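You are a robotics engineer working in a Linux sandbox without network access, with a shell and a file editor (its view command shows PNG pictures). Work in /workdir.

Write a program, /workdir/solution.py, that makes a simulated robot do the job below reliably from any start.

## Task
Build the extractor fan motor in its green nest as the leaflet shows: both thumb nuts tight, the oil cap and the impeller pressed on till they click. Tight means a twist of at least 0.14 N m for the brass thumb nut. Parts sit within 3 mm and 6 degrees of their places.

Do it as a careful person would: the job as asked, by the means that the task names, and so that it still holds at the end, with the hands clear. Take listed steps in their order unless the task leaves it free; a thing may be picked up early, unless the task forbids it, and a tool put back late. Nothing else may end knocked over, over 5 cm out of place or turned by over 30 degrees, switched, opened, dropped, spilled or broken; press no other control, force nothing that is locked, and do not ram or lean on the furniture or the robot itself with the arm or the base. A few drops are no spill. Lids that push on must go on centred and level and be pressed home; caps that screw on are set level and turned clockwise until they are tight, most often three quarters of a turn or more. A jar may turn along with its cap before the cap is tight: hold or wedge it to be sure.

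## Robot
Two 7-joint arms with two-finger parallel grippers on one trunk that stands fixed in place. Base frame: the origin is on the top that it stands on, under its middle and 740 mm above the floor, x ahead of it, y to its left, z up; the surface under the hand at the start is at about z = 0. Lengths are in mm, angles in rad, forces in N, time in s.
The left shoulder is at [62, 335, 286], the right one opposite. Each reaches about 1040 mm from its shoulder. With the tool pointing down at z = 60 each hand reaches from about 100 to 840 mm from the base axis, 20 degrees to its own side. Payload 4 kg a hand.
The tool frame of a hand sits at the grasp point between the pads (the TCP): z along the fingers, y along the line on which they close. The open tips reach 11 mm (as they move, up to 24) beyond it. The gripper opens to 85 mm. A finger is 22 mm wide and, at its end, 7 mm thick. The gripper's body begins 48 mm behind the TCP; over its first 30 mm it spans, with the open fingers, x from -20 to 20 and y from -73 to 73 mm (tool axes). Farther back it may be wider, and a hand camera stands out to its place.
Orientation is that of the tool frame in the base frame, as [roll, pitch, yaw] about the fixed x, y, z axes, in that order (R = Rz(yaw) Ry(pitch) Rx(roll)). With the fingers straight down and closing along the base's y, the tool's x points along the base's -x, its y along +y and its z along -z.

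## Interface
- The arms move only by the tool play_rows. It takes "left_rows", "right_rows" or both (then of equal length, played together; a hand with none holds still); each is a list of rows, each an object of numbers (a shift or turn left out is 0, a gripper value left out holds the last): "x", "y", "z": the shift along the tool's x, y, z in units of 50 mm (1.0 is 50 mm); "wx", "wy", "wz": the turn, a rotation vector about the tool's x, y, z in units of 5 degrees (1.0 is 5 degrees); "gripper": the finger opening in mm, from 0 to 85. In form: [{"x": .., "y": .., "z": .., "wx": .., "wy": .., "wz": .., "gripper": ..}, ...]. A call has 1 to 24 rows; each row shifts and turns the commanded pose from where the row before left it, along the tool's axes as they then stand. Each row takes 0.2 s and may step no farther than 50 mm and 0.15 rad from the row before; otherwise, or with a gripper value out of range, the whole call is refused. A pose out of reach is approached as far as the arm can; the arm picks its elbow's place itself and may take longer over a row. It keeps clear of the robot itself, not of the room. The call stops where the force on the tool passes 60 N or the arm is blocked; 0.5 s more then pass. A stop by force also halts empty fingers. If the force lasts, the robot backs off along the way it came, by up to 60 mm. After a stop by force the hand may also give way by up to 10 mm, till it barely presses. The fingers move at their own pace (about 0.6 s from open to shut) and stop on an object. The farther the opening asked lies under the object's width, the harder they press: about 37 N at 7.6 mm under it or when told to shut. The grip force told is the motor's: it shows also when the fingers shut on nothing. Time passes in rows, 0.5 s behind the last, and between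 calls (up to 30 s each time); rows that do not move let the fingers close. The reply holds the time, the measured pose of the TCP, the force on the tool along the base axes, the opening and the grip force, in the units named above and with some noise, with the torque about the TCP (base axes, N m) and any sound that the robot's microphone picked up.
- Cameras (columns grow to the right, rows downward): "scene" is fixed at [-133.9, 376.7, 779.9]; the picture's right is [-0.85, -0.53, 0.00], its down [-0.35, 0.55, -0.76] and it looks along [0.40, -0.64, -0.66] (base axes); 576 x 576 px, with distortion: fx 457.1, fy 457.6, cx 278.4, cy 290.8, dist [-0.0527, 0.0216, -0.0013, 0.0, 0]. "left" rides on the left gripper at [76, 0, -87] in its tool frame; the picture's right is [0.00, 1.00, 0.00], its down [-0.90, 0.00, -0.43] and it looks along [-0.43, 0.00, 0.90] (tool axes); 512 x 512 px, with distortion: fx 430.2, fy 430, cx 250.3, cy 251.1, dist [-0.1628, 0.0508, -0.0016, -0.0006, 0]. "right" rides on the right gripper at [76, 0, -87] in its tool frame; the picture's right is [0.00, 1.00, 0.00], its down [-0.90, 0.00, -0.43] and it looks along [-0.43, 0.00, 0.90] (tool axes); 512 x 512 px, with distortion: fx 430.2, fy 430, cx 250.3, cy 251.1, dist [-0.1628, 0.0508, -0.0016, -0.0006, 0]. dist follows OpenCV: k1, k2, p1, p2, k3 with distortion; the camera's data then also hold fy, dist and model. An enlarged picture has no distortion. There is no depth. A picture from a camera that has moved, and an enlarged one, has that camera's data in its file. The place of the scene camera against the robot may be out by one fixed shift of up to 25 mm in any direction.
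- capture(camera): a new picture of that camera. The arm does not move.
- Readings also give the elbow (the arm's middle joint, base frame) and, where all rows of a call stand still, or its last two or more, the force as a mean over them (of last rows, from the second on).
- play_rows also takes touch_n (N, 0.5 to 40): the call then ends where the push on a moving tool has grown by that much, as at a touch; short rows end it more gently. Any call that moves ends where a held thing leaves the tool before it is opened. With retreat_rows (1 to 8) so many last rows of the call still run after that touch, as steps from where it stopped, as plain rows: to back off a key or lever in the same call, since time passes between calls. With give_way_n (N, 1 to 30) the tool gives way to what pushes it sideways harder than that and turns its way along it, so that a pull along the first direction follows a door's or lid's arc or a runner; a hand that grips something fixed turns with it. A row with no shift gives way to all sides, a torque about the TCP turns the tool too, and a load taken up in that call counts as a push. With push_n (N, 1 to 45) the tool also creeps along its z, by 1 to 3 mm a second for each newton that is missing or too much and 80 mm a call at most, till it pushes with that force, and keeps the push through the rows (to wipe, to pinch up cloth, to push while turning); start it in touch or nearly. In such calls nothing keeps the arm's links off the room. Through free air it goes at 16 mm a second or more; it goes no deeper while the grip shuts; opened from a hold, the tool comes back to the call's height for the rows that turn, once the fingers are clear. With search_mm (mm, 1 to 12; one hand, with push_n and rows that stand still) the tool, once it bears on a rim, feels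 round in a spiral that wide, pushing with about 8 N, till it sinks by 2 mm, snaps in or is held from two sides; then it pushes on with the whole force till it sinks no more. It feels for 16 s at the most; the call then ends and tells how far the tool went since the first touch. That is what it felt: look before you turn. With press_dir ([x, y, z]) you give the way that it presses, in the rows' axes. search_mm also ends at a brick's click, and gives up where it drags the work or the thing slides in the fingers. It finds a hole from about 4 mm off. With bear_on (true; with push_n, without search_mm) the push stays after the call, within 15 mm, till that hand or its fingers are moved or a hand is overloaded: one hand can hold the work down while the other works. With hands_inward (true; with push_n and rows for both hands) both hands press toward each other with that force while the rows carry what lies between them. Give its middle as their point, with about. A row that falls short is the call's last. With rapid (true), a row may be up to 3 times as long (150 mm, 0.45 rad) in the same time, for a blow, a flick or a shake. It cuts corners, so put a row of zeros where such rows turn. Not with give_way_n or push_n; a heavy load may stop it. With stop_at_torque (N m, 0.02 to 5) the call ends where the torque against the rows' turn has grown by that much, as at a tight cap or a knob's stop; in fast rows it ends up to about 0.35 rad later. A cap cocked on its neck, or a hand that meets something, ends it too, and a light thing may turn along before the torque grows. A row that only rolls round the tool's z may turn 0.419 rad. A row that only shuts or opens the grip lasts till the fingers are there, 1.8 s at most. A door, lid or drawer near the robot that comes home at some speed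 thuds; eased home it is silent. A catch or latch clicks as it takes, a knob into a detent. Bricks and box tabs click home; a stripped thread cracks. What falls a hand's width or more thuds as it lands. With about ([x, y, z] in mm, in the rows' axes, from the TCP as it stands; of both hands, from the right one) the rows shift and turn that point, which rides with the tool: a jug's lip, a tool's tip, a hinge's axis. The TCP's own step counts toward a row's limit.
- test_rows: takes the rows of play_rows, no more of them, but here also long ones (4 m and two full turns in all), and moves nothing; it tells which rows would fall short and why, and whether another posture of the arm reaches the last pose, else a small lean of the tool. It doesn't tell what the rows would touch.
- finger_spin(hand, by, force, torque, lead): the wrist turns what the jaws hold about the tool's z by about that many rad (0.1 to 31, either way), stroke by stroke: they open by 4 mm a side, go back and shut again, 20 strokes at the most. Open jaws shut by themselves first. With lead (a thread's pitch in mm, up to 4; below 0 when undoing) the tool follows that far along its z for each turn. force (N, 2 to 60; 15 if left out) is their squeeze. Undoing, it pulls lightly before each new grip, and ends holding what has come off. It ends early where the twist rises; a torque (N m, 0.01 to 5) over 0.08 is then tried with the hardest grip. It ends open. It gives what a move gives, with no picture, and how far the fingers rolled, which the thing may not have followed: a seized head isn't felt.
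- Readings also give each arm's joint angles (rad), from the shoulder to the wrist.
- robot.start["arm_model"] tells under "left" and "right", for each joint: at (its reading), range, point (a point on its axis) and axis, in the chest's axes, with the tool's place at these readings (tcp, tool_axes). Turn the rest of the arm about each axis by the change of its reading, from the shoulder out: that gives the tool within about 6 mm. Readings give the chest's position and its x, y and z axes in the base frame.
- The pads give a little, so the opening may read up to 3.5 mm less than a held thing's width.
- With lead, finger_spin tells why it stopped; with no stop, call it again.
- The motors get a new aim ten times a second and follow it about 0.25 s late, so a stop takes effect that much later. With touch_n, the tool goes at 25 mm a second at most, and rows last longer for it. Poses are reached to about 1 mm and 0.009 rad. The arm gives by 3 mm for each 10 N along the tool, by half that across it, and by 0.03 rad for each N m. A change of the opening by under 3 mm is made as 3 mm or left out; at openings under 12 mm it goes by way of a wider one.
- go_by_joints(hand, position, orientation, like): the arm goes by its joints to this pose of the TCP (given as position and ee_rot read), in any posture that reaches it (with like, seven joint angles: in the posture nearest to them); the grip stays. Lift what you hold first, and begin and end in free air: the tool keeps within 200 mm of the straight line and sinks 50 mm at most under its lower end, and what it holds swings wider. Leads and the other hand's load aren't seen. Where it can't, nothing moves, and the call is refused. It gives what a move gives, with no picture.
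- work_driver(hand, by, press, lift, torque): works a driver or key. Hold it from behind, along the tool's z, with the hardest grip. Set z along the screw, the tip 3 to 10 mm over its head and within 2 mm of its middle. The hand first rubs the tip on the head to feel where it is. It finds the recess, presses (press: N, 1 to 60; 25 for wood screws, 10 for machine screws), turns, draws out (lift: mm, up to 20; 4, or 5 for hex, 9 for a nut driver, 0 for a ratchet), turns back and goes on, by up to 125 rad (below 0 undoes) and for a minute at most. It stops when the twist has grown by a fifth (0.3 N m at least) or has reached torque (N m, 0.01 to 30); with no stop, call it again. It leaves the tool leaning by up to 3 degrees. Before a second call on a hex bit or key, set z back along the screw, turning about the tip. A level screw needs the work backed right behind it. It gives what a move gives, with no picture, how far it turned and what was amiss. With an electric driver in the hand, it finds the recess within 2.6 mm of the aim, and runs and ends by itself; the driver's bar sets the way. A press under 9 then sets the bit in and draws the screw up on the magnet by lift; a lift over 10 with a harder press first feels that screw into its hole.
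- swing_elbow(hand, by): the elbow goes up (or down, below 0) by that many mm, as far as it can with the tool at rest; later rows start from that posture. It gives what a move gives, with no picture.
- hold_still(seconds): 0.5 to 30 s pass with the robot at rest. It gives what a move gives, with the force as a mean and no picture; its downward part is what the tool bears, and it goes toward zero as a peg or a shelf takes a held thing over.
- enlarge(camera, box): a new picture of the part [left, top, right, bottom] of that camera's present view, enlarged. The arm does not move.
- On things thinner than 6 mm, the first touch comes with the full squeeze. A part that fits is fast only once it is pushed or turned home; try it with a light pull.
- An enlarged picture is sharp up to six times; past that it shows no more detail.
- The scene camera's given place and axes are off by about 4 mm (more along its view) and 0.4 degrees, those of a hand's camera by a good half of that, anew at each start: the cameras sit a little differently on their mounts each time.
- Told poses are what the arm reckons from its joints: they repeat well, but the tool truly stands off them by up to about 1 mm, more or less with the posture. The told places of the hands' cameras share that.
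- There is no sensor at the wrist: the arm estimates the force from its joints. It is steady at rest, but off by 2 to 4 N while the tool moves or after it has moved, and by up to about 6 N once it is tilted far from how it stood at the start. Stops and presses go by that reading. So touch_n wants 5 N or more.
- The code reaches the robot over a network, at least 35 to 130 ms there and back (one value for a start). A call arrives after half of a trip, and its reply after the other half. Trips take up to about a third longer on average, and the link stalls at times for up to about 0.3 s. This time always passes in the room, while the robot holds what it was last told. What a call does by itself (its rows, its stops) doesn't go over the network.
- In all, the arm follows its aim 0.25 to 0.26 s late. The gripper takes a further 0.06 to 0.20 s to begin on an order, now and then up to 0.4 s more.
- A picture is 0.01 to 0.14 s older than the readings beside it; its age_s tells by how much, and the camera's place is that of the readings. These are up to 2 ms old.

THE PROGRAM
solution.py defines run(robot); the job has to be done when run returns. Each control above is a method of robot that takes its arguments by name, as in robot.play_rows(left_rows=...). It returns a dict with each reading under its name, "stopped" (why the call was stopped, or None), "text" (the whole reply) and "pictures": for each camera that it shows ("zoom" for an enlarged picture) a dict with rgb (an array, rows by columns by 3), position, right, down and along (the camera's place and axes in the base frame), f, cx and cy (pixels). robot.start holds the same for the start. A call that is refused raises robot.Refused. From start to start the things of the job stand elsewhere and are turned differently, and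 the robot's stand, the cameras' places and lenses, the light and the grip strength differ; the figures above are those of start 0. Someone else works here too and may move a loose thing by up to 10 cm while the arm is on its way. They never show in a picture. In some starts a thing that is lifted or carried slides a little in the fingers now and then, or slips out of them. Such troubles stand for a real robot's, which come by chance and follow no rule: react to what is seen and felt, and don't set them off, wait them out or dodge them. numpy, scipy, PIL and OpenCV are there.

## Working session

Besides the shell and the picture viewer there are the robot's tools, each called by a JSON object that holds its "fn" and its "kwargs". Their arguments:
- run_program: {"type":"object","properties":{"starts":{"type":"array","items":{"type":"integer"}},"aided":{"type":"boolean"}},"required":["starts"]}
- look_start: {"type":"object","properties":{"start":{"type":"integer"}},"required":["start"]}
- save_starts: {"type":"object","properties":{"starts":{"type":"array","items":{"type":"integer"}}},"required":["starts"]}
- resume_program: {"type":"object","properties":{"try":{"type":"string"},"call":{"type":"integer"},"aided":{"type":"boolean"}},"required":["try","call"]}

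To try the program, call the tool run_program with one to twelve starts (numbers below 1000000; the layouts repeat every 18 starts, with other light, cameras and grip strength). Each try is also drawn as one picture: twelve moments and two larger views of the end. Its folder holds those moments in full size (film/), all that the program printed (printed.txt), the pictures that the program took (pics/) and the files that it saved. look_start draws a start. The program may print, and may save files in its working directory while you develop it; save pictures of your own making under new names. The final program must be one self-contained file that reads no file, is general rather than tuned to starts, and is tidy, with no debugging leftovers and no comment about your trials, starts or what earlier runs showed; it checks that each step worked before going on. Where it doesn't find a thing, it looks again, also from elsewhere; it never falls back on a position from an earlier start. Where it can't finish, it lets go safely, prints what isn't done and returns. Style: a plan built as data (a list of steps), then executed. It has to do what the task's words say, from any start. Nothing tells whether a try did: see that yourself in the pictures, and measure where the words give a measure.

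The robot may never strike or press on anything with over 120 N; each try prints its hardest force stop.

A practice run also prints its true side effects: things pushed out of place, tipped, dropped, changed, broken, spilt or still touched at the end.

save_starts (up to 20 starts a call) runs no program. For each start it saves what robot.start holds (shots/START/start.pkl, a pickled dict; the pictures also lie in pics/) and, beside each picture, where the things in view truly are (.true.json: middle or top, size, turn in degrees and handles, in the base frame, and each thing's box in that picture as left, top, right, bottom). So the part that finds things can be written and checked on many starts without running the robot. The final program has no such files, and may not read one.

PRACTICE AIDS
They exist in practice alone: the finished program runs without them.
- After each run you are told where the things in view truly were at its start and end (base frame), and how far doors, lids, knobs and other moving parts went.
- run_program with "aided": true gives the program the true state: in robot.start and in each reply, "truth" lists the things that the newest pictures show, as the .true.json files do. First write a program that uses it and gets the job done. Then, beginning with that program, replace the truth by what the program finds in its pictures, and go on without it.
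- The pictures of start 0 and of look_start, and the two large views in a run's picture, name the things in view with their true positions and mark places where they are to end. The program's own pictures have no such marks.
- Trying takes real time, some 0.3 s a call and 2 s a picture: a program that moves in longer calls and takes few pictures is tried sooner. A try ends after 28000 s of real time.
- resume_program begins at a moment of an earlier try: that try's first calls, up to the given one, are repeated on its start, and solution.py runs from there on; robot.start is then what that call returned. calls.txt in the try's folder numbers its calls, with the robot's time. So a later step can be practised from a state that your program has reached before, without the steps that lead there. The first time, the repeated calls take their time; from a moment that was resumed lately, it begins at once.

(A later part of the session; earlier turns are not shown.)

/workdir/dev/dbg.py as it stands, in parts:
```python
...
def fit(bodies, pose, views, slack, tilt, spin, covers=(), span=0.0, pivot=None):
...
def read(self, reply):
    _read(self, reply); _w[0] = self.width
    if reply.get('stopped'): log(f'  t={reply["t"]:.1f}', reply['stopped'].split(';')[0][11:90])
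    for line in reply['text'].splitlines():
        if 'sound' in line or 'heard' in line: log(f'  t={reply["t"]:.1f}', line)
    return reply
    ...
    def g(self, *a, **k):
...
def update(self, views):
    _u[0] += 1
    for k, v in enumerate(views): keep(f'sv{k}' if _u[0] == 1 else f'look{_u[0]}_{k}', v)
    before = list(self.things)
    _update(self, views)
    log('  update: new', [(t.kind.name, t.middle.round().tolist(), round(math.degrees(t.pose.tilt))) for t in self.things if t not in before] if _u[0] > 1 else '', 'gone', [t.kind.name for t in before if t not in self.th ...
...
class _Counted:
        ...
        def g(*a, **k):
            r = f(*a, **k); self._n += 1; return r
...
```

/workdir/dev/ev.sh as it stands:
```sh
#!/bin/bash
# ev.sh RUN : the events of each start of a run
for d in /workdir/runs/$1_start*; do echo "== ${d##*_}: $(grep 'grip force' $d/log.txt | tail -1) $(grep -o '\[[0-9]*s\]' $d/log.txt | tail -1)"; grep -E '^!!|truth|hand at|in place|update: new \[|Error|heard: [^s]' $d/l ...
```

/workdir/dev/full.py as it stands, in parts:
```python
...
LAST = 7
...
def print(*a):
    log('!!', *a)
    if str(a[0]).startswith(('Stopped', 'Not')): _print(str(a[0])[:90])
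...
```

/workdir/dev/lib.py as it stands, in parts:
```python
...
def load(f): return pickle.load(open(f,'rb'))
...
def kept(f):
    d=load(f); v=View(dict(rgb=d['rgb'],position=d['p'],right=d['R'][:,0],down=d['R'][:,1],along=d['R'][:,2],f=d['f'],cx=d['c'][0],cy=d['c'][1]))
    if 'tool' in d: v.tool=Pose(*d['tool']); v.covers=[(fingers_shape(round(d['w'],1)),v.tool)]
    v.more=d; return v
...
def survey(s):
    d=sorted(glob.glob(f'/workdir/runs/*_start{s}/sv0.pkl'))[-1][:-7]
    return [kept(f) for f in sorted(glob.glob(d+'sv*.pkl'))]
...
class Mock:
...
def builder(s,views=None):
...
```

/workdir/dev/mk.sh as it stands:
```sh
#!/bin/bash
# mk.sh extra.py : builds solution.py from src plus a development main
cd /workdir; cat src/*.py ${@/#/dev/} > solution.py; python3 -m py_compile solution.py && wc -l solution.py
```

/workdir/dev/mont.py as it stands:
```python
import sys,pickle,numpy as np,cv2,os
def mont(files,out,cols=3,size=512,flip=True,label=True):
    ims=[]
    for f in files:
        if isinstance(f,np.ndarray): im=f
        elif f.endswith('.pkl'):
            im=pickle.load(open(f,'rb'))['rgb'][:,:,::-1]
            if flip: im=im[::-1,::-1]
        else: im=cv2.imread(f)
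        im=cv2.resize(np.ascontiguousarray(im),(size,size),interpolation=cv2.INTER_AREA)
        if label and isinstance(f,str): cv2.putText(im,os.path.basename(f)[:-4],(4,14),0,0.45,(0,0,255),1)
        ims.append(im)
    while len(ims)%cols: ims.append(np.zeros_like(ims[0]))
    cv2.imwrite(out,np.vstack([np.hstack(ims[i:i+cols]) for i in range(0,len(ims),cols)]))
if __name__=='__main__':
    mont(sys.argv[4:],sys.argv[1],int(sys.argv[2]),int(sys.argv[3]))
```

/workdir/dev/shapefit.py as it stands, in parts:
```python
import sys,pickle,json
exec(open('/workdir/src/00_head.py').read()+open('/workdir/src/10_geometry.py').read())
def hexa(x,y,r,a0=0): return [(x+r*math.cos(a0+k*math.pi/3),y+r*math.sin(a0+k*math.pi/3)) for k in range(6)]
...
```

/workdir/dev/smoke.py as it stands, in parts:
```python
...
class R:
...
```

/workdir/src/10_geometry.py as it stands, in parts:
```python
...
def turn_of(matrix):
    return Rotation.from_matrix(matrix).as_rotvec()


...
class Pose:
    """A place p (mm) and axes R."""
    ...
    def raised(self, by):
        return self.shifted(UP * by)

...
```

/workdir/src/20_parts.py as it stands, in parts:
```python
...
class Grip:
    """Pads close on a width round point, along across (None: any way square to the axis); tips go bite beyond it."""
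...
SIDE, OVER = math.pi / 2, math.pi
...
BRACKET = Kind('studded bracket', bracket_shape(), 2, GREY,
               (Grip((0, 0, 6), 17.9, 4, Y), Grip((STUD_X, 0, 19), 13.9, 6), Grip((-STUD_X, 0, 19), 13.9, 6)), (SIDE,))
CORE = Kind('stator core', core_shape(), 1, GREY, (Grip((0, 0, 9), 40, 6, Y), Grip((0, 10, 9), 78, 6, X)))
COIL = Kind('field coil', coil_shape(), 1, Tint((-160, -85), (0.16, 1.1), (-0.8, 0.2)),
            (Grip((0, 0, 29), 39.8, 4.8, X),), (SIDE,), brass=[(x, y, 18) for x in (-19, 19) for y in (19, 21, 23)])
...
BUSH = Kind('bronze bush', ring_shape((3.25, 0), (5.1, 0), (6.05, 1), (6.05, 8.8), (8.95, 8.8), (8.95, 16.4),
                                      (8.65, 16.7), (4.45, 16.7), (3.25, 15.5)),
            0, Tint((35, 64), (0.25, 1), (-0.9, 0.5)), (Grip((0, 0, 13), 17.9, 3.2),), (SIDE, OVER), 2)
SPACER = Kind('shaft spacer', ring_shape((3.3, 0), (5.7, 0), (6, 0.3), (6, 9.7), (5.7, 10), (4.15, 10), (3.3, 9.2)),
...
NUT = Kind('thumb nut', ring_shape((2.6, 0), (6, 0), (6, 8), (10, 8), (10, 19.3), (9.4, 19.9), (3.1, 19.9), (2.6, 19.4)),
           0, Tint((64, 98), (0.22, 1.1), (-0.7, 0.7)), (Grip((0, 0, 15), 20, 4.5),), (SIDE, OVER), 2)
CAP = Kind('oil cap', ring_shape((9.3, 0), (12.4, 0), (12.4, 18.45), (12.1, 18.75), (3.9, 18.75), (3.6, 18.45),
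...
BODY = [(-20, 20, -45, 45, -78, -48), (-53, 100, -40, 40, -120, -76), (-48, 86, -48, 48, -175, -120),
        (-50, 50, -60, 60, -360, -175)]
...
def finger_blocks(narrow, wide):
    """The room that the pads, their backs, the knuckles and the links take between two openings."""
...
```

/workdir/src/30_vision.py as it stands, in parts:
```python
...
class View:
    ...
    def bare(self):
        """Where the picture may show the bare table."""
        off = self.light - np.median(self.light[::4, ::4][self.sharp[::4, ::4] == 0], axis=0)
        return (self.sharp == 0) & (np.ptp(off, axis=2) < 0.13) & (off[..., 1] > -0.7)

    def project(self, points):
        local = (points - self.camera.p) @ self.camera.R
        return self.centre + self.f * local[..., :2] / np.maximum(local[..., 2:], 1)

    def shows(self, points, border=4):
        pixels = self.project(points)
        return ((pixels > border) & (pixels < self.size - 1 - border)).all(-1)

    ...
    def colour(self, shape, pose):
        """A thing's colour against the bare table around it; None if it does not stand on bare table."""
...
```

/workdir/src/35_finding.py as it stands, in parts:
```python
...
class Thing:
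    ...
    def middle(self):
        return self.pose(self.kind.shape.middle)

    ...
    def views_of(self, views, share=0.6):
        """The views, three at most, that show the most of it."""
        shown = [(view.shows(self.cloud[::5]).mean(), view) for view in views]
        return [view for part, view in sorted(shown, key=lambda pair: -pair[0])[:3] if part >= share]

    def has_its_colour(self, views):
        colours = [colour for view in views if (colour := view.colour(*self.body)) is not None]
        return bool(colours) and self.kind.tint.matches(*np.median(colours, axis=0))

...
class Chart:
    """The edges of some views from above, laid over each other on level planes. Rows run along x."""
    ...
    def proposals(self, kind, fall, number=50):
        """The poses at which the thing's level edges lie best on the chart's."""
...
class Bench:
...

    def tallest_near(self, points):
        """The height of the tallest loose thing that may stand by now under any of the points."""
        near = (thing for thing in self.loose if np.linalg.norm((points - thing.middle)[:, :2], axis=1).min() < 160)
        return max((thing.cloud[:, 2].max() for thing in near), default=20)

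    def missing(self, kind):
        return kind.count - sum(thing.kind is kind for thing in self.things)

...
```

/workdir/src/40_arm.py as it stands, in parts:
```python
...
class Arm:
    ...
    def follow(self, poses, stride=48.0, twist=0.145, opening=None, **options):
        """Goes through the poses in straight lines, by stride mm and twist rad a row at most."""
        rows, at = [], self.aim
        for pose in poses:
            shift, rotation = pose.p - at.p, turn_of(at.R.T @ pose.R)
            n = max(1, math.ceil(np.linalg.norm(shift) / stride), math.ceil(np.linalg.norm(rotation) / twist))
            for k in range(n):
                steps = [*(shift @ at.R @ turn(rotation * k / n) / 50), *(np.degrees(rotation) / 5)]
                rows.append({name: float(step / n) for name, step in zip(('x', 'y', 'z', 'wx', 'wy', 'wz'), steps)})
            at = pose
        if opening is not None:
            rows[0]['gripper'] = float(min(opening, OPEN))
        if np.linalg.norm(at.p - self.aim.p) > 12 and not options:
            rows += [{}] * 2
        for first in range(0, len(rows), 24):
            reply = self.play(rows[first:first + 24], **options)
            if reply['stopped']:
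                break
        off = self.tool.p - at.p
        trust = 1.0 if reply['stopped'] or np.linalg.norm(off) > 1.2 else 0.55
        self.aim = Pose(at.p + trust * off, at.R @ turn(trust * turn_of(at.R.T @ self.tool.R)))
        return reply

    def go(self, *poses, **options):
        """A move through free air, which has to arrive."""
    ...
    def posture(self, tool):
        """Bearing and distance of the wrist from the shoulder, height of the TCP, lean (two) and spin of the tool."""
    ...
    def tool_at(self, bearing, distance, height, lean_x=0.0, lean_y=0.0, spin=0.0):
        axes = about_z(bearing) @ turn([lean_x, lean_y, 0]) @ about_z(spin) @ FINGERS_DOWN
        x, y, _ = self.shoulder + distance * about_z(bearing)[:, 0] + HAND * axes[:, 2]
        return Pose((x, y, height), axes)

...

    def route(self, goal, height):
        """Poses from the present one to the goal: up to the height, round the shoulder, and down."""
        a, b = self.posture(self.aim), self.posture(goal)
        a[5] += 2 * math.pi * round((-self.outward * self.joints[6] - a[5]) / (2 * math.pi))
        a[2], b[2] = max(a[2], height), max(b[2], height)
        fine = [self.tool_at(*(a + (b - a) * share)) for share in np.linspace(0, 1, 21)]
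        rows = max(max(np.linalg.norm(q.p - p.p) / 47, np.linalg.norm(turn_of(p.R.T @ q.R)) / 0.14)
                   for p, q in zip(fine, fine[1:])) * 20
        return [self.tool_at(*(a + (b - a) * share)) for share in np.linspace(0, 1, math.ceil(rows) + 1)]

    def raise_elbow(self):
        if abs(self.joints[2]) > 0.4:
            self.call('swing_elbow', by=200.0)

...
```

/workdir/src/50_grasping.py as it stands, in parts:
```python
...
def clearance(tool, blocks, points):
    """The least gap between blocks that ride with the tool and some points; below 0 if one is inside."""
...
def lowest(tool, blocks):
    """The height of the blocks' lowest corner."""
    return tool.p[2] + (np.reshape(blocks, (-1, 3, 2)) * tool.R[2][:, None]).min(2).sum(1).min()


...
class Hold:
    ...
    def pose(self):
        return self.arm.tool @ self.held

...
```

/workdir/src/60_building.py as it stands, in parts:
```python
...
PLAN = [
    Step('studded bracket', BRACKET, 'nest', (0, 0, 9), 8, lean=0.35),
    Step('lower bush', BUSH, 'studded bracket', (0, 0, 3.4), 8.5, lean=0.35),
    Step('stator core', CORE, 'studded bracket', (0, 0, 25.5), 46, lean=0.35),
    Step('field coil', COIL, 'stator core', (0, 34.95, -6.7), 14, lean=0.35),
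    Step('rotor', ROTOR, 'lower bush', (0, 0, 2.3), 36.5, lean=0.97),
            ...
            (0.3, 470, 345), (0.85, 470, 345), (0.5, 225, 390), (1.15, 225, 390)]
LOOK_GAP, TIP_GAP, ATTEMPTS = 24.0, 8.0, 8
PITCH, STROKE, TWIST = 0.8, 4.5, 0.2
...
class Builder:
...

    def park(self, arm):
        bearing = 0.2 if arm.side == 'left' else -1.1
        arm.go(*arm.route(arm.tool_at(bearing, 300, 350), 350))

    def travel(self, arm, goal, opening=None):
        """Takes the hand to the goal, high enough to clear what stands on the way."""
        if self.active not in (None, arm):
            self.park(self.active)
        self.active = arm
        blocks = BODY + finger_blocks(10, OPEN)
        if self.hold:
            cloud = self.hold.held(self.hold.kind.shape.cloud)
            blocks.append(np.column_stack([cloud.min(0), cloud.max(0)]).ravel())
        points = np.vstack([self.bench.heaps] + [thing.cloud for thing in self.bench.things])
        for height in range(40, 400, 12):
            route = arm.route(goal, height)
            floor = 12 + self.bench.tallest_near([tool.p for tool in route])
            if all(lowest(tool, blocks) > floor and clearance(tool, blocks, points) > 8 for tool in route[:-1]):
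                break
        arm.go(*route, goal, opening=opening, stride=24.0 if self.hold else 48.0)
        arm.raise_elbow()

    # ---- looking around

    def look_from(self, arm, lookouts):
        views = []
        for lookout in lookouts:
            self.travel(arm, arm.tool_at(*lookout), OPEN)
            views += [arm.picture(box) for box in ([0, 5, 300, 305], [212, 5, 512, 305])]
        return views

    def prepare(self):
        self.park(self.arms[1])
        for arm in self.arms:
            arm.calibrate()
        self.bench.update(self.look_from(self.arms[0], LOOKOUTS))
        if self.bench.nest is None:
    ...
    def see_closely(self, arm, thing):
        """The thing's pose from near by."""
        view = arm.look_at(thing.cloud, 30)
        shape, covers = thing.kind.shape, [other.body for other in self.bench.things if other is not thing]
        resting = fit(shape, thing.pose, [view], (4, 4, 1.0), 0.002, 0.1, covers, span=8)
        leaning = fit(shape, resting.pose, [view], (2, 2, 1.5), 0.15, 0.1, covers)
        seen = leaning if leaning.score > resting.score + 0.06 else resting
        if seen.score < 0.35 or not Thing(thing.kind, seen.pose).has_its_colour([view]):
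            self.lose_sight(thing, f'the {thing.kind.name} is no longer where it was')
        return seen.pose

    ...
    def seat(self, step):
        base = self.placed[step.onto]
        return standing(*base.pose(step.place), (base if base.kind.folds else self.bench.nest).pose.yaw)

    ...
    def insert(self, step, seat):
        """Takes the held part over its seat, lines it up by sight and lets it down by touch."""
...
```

```bash
cd /workdir && cat runs/028_start28/calls.txt; python3 - <<'E'
import sys; sys.path.insert(0,'dev')
from lib import *
for s in range(18):
    st=load(f'shots/{s}/start.pkl'); b=Builder(Mock(s)); a=b.arms[1]
    print(s,np.round(st['left_position']),np.round(st['left_joint angles'],2),a.posture(a.tool).round(2),'| R',np.round(st['right_joint angles'],2)[[0,2,4,6]], b.arms[0].posture(b.arms[0].tool).round(2)[[0,1,5]])
E
grep -h "see_closely field" runs/028_start*/log.txt | cut -c1-140; grep -h "^   confirm" runs/028_start{19,23,29,34}/log.txt | sort -s -k2,3 | awk '{$1="";print}' | sed 's/\[ /[/g;s/ \]/]/g'
```

```text
1 5.4 s play_rows
2 6.7 s play_rows
3 7.9 s play_rows
0 [543.  30. 352.] [ 0.44  0.67 -0.29  0.77  0.18  1.71  2.49] [ -0.56 568.27 351.6    0.     0.    -2.59] | R [ 0.13  0.85 -0.27 -2.44] [ -0.44 439.4   -2.71]
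1 [541. -51. 286.] [ 0.68  0.79  0.02  0.74 -0.02  1.62  2.48] [ -0.67 613.82 286.1    0.     0.    -2.47] | R [ 0.23  0.79 -0.14 -2.56] [ -0.42 373.13  -2.72]
2 [542. -42. 348.] [ 0.59  0.83 -0.26  0.49  0.2   1.84  2.42] [ -0.66 608.65 347.7    0.     0.    -2.48] | R [-0.19  0.52 -0.21 -2.41] [ -0.53 464.04  -2.61]
3 [452. -78. 352.] [ 0.86  0.65  0.14  0.8  -0.08  1.7   2.38] [ -0.8  565.72 351.6   -0.    -0.    -2.34] | R [-0.29  0.44 -0.2  -2.4 ] [ -0.57 482.95  -2.57]
4 [375. -31. 261.] [ 0.64  0.47 -0.33  1.43  0.15  1.27  2.16] [ -0.85 478.79 261.1   -0.    -0.    -2.29] | R [ 0.73  1.49 -0.42 -2.33] [ -0.31 373.65  -2.83]
5 [376. -22. 260.] [ 0.76  0.43 -0.12  1.46  0.05  1.25  2.26] [ -0.84 472.5  259.9    0.     0.    -2.3 ] | R [-0.56  0.78 -0.07 -1.79] [ -1.25 350.08  -1.89]
6 [460.  -6. 358.] [ 0.43  0.57 -0.56  0.99  0.29  1.65  2.25] [ -0.7  522.22 357.7   -0.    -0.    -2.44] | R [-0.53  0.26 -0.1  -2.35] [ -0.7  463.38  -2.44]
7 [454. -74. 358.] [ 0.82  0.64  0.07  0.78 -0.04  1.72  2.37] [ -0.8  563.75 358.1   -0.    -0.    -2.34] | R [-0.02  0.52 -0.03 -2.6 ] [ -0.5  340.9   -2.64]
8 [543.   6. 338.] [ 0.56  0.7  -0.07  0.75  0.04  1.7   2.53] [ -0.59 582.02 337.7   -0.     0.    -2.55] | R [ 0.4   1.14 -0.65 -2.44] [ -0.19 515.62  -2.95]
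9 [452. -86. 276.] [ 0.89  0.66  0.16  1.02 -0.1   1.47  2.39] [ -0.81 571.03 275.5   -0.    -0.    -2.33] | R [ 0.02  0.67 -0.2  -2.5 ] [ -0.44 433.58  -2.7 ]
10 [454. -73. 359.] [ 0.92  0.65  0.3   0.79 -0.18  1.72  2.44] [ -0.8  563.31 359.1    0.    -0.    -2.34] | R [ 0.12  0.69 -0.12 -2.54] [ -0.46 366.62  -2.68]
11 [375. -32. 335.] [ 0.91  0.41  0.09  1.25 -0.04  1.48  2.32] [ -0.86 480.18 335.     0.     0.    -2.29] | R [ 0.43  1.02 -0.29 -2.48] [ -0.33 390.16  -2.8 ]
12 [539. -68. 332.] [ 0.64  0.87 -0.26  0.44  0.2   1.84  2.39] [ -0.69 622.77 331.7    0.     0.    -2.45] | R [ 0.    0.67 -0.22 -2.43] [ -0.48 421.48  -2.66]
13 [376. -13. 254.] [ 0.85  0.42  0.04  1.5  -0.02  1.22  2.33] [ -0.82 466.28 253.5   -0.    -0.    -2.32] | R [ 0.33  0.92 -0.18 -2.53] [ -0.39 386.01  -2.75]
14 [375. -36. 357.] [ 0.87  0.41  0.02  1.18 -0.01  1.56  2.29] [ -0.86 483.44 356.9    0.     0.    -2.28] | R [ 0.19  0.87 -0.31 -2.47] [ -0.38 448.22  -2.77]
15 [375. -36. 350.] [0.86 0.41 0.   1.2  0.   1.53 2.28] [ -0.86 482.3  350.3    0.    -0.    -2.28] | R [ 0.15  0.72 -0.14 -2.54] [ -0.44 370.92  -2.71]
16 [452. -85. 263.] [ 0.9   0.66  0.19  1.05 -0.12  1.43  2.4 ] [ -0.81 571.01 263.     0.     0.    -2.33] | R [ 0.42  1.   -0.31 -2.48] [ -0.32 393.77  -2.82]
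17 [372. -58. 346.] [0.89 0.45 0.   1.15 0.   1.54 2.25] [ -0.89 497.79 346.4    0.     0.    -2.25] | R [ 0.04  0.7  -0.23 -2.47] [ -0.44 438.93  -2.7 ]
  fit047 see_closely field coil score 0.64 moved [0.66 0.59 1.28] turned [ 0.06  0.02 -1.54] at [  56.96 -157.65    1.43]
  fit048 see_closely field coil score 0.65 moved [ 0.1   0.04 -0.1 ] turned [ 0.33 -0.75 -0.01] at [  57.29 -157.5     1.41]
  fit049 see_closely field coil score 0.66 moved [0.61 0.3  1.4 ] turned [ 0.02 -0.    0.48] at [  56.83 -157.6     1.26]
  fit050 see_closely field coil score 0.66 moved [ 0.13  0.05 -0.16] turned [ 0.39 -1.07 -0.01] at [  57.27 -157.44    1.22]
  fit051 see_closely field coil score 0.66 moved [0.91 0.2  1.55] turned [0.04 0.   0.4 ] at [  56.97 -157.68    1.34]
  fit052 see_closely field coil score 0.66 moved [ 0.1   0.04 -0.16] turned [ 0.38 -1.01 -0.  ] at [  57.37 -157.54    1.29]
  fit053 see_closely field coil score 0.65 moved [0.81 0.23 1.52] turned [0.04 0.02 0.3 ] at [  56.95 -157.74    1.32]
  fit054 see_closely field coil score 0.66 moved [ 0.07  0.03 -0.11] turned [ 0.29 -0.75 -0.03] at [  57.24 -157.62    1.29]
  fit055 see_closely field coil score 0.64 moved [0.87 0.17 1.35] turned [0.05 0.02 0.91] at [  56.86 -157.77    1.26]
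  fit056 see_closely field coil score 0.65 moved [ 0.13  0.05 -0.13] turned [ 0.33 -0.86 -0.02] at [  57.25 -157.63    1.22]
  fit057 see_closely field coil score 0.65 moved [0.86 0.15 1.38] turned [0.03 0.   0.49] at [  56.87 -157.64    1.25]
  fit058 see_closely field coil score 0.65 moved [ 0.11  0.05 -0.17] turned [ 0.44 -1.14 -0.03] at [  57.32 -157.47    1.19]
  fit059 see_closely field coil score 0.65 moved [0.8  0.48 1.45] turned [0.03 0.01 0.78] at [  56.83 -157.44    1.29]
  fit060 see_closely field coil score 0.65 moved [ 0.1   0.03 -0.14] turned [ 0.32 -0.92  0.01] at [  57.2  -157.32    1.25]
  fit061 see_closely field coil score 0.64 moved [0.9  0.06 1.39] turned [0.04 0.01 0.55] at [  56.93 -157.64    1.25]
  fit062 see_closely field coil score 0.65 moved [ 0.09  0.03 -0.13] turned [ 0.35 -0.87 -0.01] at [  57.28 -157.51    1.21]
  fit053 see_closely field coil score 0.49 moved [0.59 0.81 1.66] turned [-0.03 -0.03 -0.06] at [254.89  49.65   1.76]
  fit054 see_closely field coil score 0.49 moved [ 0.   -0.08  0.02] turned [-1.13  0.13 -0.  ] at [254.86  49.24   1.89]
  fit031 see_closely field coil score 0.45 moved [-1.85  0.79 -0.2 ] turned [-0.02  0.01 -0.29] at [ 355.32 -250.5     1.53]
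  fit032 see_closely field coil score 0.44 moved [-0.01 -0.18 -0.05] turned [-1.79 -0.04 -0.04] at [ 355.32 -251.2     1.66]
  fit034 see_closely field coil score 0.47 moved [ 1.32 -1.08  1.35] turned [-0.01 -0.03  0.48] at [ 333.01 -126.04    1.97]
  fit035 see_closely field coil score 0.47 moved [ 0.33 -0.06  0.06] turned [-0.21 -1.9   0.06] at [ 333.89 -126.15    2.22]
  fit034 see_closely field coil score 0.47 moved [-1.23  1.01  1.1 ] turned [-0.03  0.01  0.39] at [ 297.73 -274.94    0.85]
  fit035 see_closely field coil score 0.48 moved [-0.01 -0.01  0.02] turned [-0.74  0.05  0.02] at [ 297.7  -275.17    0.94]
  fit057 see_closely field coil score 0.46 moved [-0.01 -0.3   1.24] turned [-0.03  0.01  0.26] at [ 295.77 -163.99    1.25]
  fit058 see_closely field coil score 0.46 moved [-0.05 -0.05  0.03] turned [-0.64  0.75 -0.  ] at [ 295.49 -164.23    1.37]
 bridge bracket 0.68 [0.12 0.01 0.59] [0.02 0.1 -0.68]
 bridge bracket 0.64 [0.92 -1.07 1.14] [-0.18 -0.02 -1.48]
 bridge bracket 0.61 [-0.84 0.08 0.77] [-0.1 -0.03 0.21]
 bridge bracket 0.63 [0.06 0.46 1.18] [-0.05 0.02 -0.33]
 field coil 0.43 [0.35 -0.56 1.02] [-2.65 -0.09 -0.36]
 field coil 0.44 [0.63 0.74 1.46] [-0.34 -0.7 -0.11]
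 field coil 0.45 [-0.01 -0.17 0.59] [-1.64 0.07 -0.24]
 field coil 0.39 [-0.25 0.2 0.62] [-0.88 0.41 0.36]
 lower bush 0.89 [0.01 -0.1 -0.47] [-0.27 -0.41 0.]
 lower bush 0.7 [0.25 0.41 2.3] [-0.35 0.2 0.03]
 lower bush 0.7 [-0.14 -0.19 -0.01] [-0.35 0.47 0.05]
 lower bush 0.91 [-0.24 -0.28 0.23] [-0.41 -0.44 0.01]
 rotor 0.71 [0.8 -0.16 1.17] [-0.16 -0.09 -0.]
 rotor 0.73 [0.69 -1.01 -1.17] [-0.08 0.2 -0.01]
 rotor 0.74 [0.31 0.37 0.47] [-0.04 0.06 0.]
 rotor 0.76 [-0.33 0.51 0.3] [-0.04 0.12 0.]
 spacer 0.81 [-0.03 0.07 -0.57] [-0.13 0.26 -0.01]
 spacer 0.83 [0.06 -0.09 -0.3] [-0.1 0.06 -0.]
 spacer 0.85 [-0.38 0.1 -0.18] [-0.11 0.15 -0.]
 spacer 0.86 [-0.27 0.24 -0.42] [-0.12 -0.2 0.]
 stator core 0.7 [1.08 0.26 0.79] [-0.13 -0.43 0.16]
 stator core 0.71 [0.71 -1.05 1.1] [-0.05 0.19 -1.53]
 stator core 0.76 [-0.59 0.16 0.45] [-0.01 0.03 0.12]
 stator core 0.75 [0.18 0.29 0.55] [-0.07 -0. -0.05]
 studded bracket 0.74 [-0.13 -0.26 0.05] [-0.05 -0.28 -0.25]
 studded bracket 0.69 [0.04 -0.14 -0.62] [-0.09 0.14 -0.52]
 studded bracket 0.7 [-0.24 0.56 -0.17] [-0. 0.06 0.02]
 studded bracket 0.71 [0.06 -0.06 -0.48] [0.04 -0.18 -0.19]
```

```bash
cd /workdir && ls runs/028_start28/film runs/028_start28/pics; python3 - <<'E'
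import sys,glob; sys.path.insert(0,'dev')
from lib import *
f=sorted(glob.glob('runs/028_start28/film/*'))
mont([f[0],f[len(f)//2],f[-3],'runs/028_start18/fit047.jpg'],'tmp/m.png',4,400)
E
```

```text
runs/028_start28/film:
00_0s.png
01_0s.png
02_0s.png
03_5s.png
04_5s.png
05_5s.png
06_5s.png
07_5s.png
08_5s.png
09_8s.png
10_8s.png
11_8s.png

runs/028_start28/pics:
000_left.json
000_left.png
000_right.json
000_right.png
000_scene.json
000_scene.png
```

View /workdir/tmp/m.png

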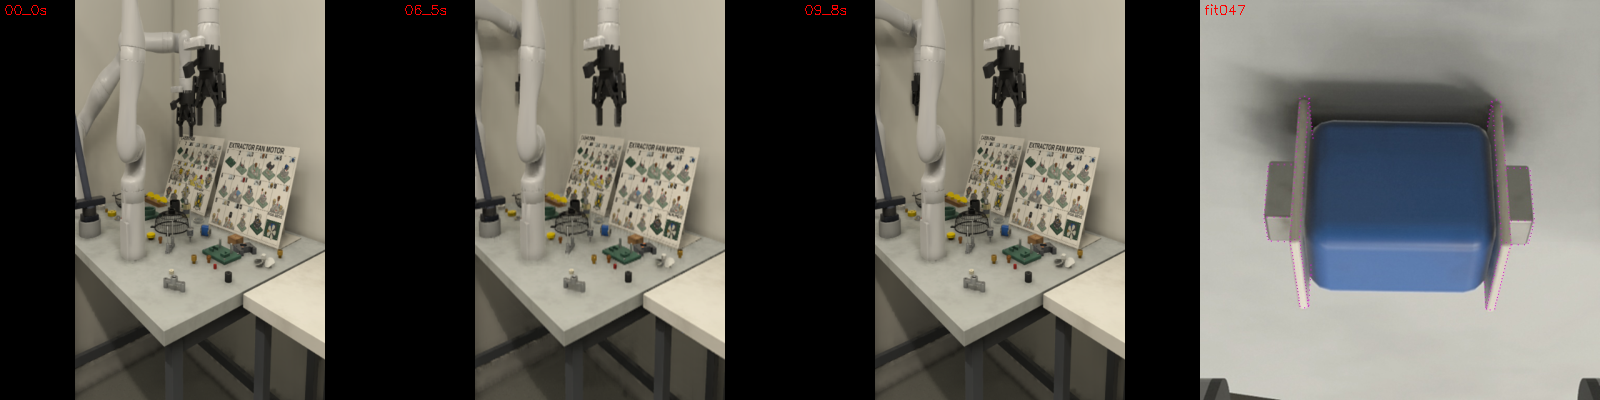

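```bash
cd /workdir && cat > dev/e10.py <<'E'
def run(robot):
    s = robot.start
    print({k[5:]: v for k, v in s.items() if k.startswith('left_')})
    a = robot.test_rows(left_rows=[{'x': 0.1}]); print(a['text'][:300])
E
dev/mk.sh e10.py; python3 - <<'E'
import sys,glob; sys.path.insert(0,'/workdir/dev')
from lib import *
v=kept('/workdir/runs/028_start18/fit047.pkl'); print(v.colour(COIL.shape,Pose(*v.more['end'])), v.bare.mean())
b=Builder(Mock(10)); a=b.arms[1]; g=a.tool_at(0.2,300,350); print(g.p,Rotation.from_matrix(g.R).as_euler('xyz')); print(load('/workdir/shots/10/start.pkl')['arm_model']['left']['range'])
E
```

```text
1685 solution.py
[-1.25 -0.92 -0.62] 0.6831207275390625
[354.02 389.7  350.  ] [3.14 0.   0.2 ]
[[-3.05433, 3.05433], [-2.19911, 2.19911], [-3.05433, 3.05433], [0.03491, 2.53073], [-3.05433, 3.05433], [-2.04204, 2.04204], [-3.05433, 3.05433]]
```

{"fn": "resume_program", "kwargs": {"try": "028_start28", "call": 3, "aided": true}}

```text
start 28: the program ran to its end; ended at 8 s after 1 calls; force stops 0; side effects: none; picture: runs/029_start28/film.png
truly, at the start (base frame, mm): studded bracket middle [206.0, -378.0, 36.0], turned -143.0 degrees; bronze bush middle [259.0, -567.0, 9.0], turned -14.0 degrees; stator core middle [438.0, -591.0, 8.0], turned 159.0 degrees; field coil middle [416.0, -360.0, 17.0], turned 121.0 degrees; small cage rotor middle [323.0, -365.0, 48.0], turned 5.0 degrees; shaft spacer middle [246.0, -618.0, 5.0], turned 117.0 degrees; bridge bracket middle [45.0, -639.0, 14.0], turned 118.0 degrees; bronze bush middle [210.0, -293.0, 9.0], turned -36.0 degrees; felt oil ring middle [97.0, -547.0, 4.0], turned -23.0 degrees; brass thumb nut middle [511.0, -716.0, 10.0], turned -89.0 degrees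; brass thumb nut middle [210.0, -536.0, 10.0], turned 109.0 degrees; oil cap middle [222.0, -714.0, 10.0], turned 141.0 degrees; impeller middle [419.0, -710.0, 12.0], turned -105.0 degrees; cabin fan leaflet middle [679.0, 55.0, 133.0], turned -90.0 degrees; small fan motor middle [511.0, -80.0, 60.0], turned -90.0 degrees; motor shell middle [511.0, 35.0, 20.0], turned -90.0 degrees
truly, at the end (base frame, mm): studded bracket middle [206.0, -378.0, 36.0], turned -143.0 degrees; bronze bush middle [259.0, -567.0, 9.0], turned -14.0 degrees; stator core middle [438.0, -591.0, 8.0], turned 159.0 degrees; field coil middle [416.0, -360.0, 17.0], turned 121.0 degrees; small cage rotor middle [323.0, -365.0, 48.0], turned 5.0 degrees; shaft spacer middle [246.0, -618.0, 5.0], turned 117.0 degrees; bridge bracket middle [45.0, -639.0, 14.0], turned 118.0 degrees; bronze bush middle [210.0, -293.0, 9.0], turned -36.0 degrees; felt oil ring middle [97.0, -547.0, 4.0], turned -23.0 degrees; brass thumb nut middle [511.0, -716.0, 10.0], turned -89.0 degrees; brass thumb nut middle [210.0, -536.0, 10.0], turned 109.0 degrees; oil cap middle [222.0, -714.0, 10.0], turned 141.0 degrees; impeller middle [419.0, -710.0, 12.0], turned -105.0 degrees; dished wire guard middle [355.0, 283.0, 27.0], turned -90.0 degrees; propeller vane middle [524.0, 255.0, 18.0], turned 0.0 degrees; vane rack middle [513.0, 255.0, 10.0], turned -90.0 degrees
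{'position': [357.6, 377.4, 353.9], 'ee_rot': [-3.134, -0.014, 0.197], 'ft_force': [17.5, -36.5, 12.8], 'mean force': [17.26, -36.27, 13.05], 'ft_torque': [2.51, 0.93, -1.16], 'grip_width': 81.6, 'gripper_force': 0.0, 'joint angles': [0.19, -0.045, 0.33, 1.752, 0.023, 1.419, -0.061], 'elbow': [44.1, 339.0, 706.4]}
every row is in reach
```

```bash
cd /workdir
cat > dev/ed.py <<'E'
def sub(p,a,b):
    p='/workdir/'+p; s=open(p).read(); assert a in s,(p,a); open(p,'w').write(s.replace(a,b,1))
def between(p,a,b,new):
    p='/workdir/'+p; s=open(p).read(); i=s.index(a); j=s.index(b,i) if b else len(s); open(p,'w').write(s[:i]+new+s[j:])
GEO,PARTS,VIS,FIND,ARM,GRASP,BUILD=['src/'+n+'.py' for n in('10_geometry','20_parts','30_vision','35_finding','40_arm','50_grasping','60_building')]
E
cd dev && python3 - <<'E'
from ed import *
between(ARM,"    def route(","    def raise_elbow(",'''    def route(self, goal, stride):
        """Poses from the present one round the shoulder to the goal, two for each row of that stride."""
        a, b = self.posture(self.aim), self.posture(goal)
        a[5] += 2 * math.pi * round((-self.outward * self.joints[6] - a[5]) / (2 * math.pi))
        fine = [self.tool_at(*(a + (b - a) * share)) for share in np.linspace(0, 1, 21)]
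        rows = max(max(np.linalg.norm(q.p - p.p) / (stride - 1), np.linalg.norm(turn_of(p.R.T @ q.R)) / 0.14)
                   for p, q in zip(fine, fine[1:])) * 20
        return [self.tool_at(*(a + (b - a) * share)) for share in np.linspace(0, 1, 2 * math.ceil(rows) + 1)]

''')
between(BUILD,"    def park(","    # ---- looking around",'''    def park(self, arm):
        self.active = None
        self.travel(arm, arm.tool_at(*PARKED[arm.side]), least=350)
        self.active = None

    def travel(self, arm, goal, opening=None, least=0.0):
        """Takes the hand to the goal over what stands on the way; with a part in it slowly, and no higher than need be."""
        if self.active not in (None, arm):
            self.park(self.active)
        self.active, stride = arm, 24.0 if self.hold else 48.0
        blocks = BODY + finger_blocks(*sorted([arm.width, opening or arm.width]))
        if self.hold:
            cloud = self.hold.held(self.hold.kind.shape.cloud)
            blocks.append(np.column_stack([cloud.min(0), cloud.max(0)]).ravel())
        points = np.vstack([self.bench.heaps] + [thing.cloud for thing in self.bench.things])

        def clear_height(tool):
            tool = tool.raised(12 + self.bench.tallest_near(tool.p) - lowest(tool, blocks))
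            while clearance(tool, blocks, points) < 10 and tool.p[2] < 400:
                tool = tool.raised(8)
            return max(tool.p[2], least)

        route = arm.route(goal, stride)
        level = np.array([tool.p for tool in route])
        needed = np.array([clear_height(tool) for tool in route])
        needed[-1] = max(needed[-1], goal.p[2])
        apart = np.linalg.norm((level[:, None] - level)[..., :2], axis=2)
        heights = (needed - np.maximum(apart - stride, 0)).max(1)
        heights[0] = max(heights[0], level[0, 2])
        if not self.hold:
            heights = np.maximum(heights, level[:, 2])
        arm.go(*[tool.raised(height - tool.p[2]) for tool, height in zip(route, heights)][::2], goal,
               opening=opening, stride=stride)
        arm.raise_elbow()

''')
sub(BUILD,"LOOK_GAP, TIP_GAP","PARKED = {'left': (-0.2, 250, 390), 'right': (-1.1, 300, 350)}\nLOOK_GAP, TIP_GAP")
between(FIND,"    def tallest_near(","    def missing(",'''    def tallest_near(self, point):
        """The height of the tallest loose thing that may stand there by now."""
        return max([20] + [thing.cloud[:, 2].max() for thing in self.loose if np.linalg.norm((point - thing.middle)[:2]) < 150])

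''')
sub(BUILD,"if seen.score < 0.35 or not Thing(thing.kind, seen.pose).has_its_colour([view]):","if seen.score < (0.35 if Thing(thing.kind, seen.pose).has_its_colour([view]) else 0.5):")
sub(PARTS,"(0.16, 1.1), (-0.8, 0.2)","(0.16, 1.1), (-1.3, 0.2)")
sub(PARTS,"(Grip((0, 0, 13), 17.9, 3.2),), (SIDE, OVER), 2)","(Grip((0, 0, 13), 17.9, 3.2),), (SIDE, 1.22, OVER), 2)")
sub(PARTS,"(Grip((0, 0, 15), 20, 4.5),), (SIDE, OVER), 2)","(Grip((0, 0, 15), 20, 4.5),), (SIDE, 1.1, OVER), 2)")
sub(ARM,"""        for pose in poses:
            shift, rotation = pose.p - at.p, turn_of(at.R.T @ pose.R)
""","""        for pose in poses:
            shift, rotation = pose.p - at.p, turn_of(at.R.T @ pose.R)
            if np.linalg.norm(shift) + np.linalg.norm(rotation) < 1e-3 and pose is not poses[-1]:
                continue
""")
E
cat > t21.py <<'E'
from lib import *
b=builder(18,survey(18)); B=b.bench
views=[kept(f) for f in sorted(glob.glob('/workdir/runs/028_start18/look2_*.pkl'))]
B.loose=[t for t in B.loose if not(t.kind is BUSH and t.middle[1]>0) and t.kind is not BRACKET]; B.built=[Thing(BRACKET,b.seat(PLAN[0]))]
n=len(B.loose); B.update(views); print([(t.kind.name,t.middle,t.pose.tilt) for t in B.loose[n:]])
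E
python3 t21.py; cd ..; sed -i 's/^LAST = .*/LAST = 13/' dev/full.py; dev/mk.sh dbg.py full.py; timeout 280 python3 dev/smoke.py 16 2 0.01
```

```text
[]
1827 solution.py
!! stator core: the right arm was stopped:             the held thing left
!! stator core: the right arm was stopped:             the held thing left
!! impeller: the right arm was stopped:             the held thing left
!! The motor is built.
```

```bash
cd /workdir/dev && cat >> t21.py <<'E'
ims=[]; c=np.array([357,-66,8.])
for v in views:
    if v.shows(c):
        u=v.project(c).astype(int); im=cv2.copyMakeBorder(v.rgb[:,:,::-1],60,60,60,60,0)[u[1]:u[1]+120,u[0]:u[0]+120]; ims.append(im)
mont(ims,'/workdir/tmp/m.png',4,300)
ch=Chart(views)
for fall in (0,*BUSH.falls):
    for k,P in enumerate(ch.proposals(BUSH,fall)):
        t=Thing(BUSH,P)
        if np.linalg.norm(t.middle-c)<8: print(fall,k,t.middle,P.R[:,2],[v.colour(*t.body) for v in t.views_of(views)],round(fit(BUSH.shape,P,t.views_of(views),(3,3,2),.1,.1).score,2))
E
python3 t21.py
```

```text
[]
0 11 [363.4  -65.59   8.35] [0. 0. 1.] [array([-0.33, -0.64, -1.06], dtype=float32), array([-0.29, -0.6 , -0.91], dtype=float32)] 0.38
1.5707963267948966 18 [357.4  -64.09   8.95] [ 0. -1.  0.] [array([-0.25, -0.55, -0.98], dtype=float32), array([-0.27, -0.58, -0.92], dtype=float32), array([-0.26, -0.55, -0.87], dtype=float32)] 0.23
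1.22 21 [358.9  -67.09   8.25] [0.93 0.1  0.34] [array([-0.32, -0.64, -1.06], dtype=float32), array([-0.28, -0.6 , -0.95], dtype=float32), array([-0.23, -0.58, -0.93], dtype=float32)] 0.47
3.141592653589793 13 [358.9  -67.09   8.35] [ 0. -0. -1.] [array([-0.3 , -0.64, -1.08], dtype=float32), array([-0.27, -0.61, -0.97], dtype=float32), array([-0.24, -0.58, -0.94], dtype=float32)] 0.28
```

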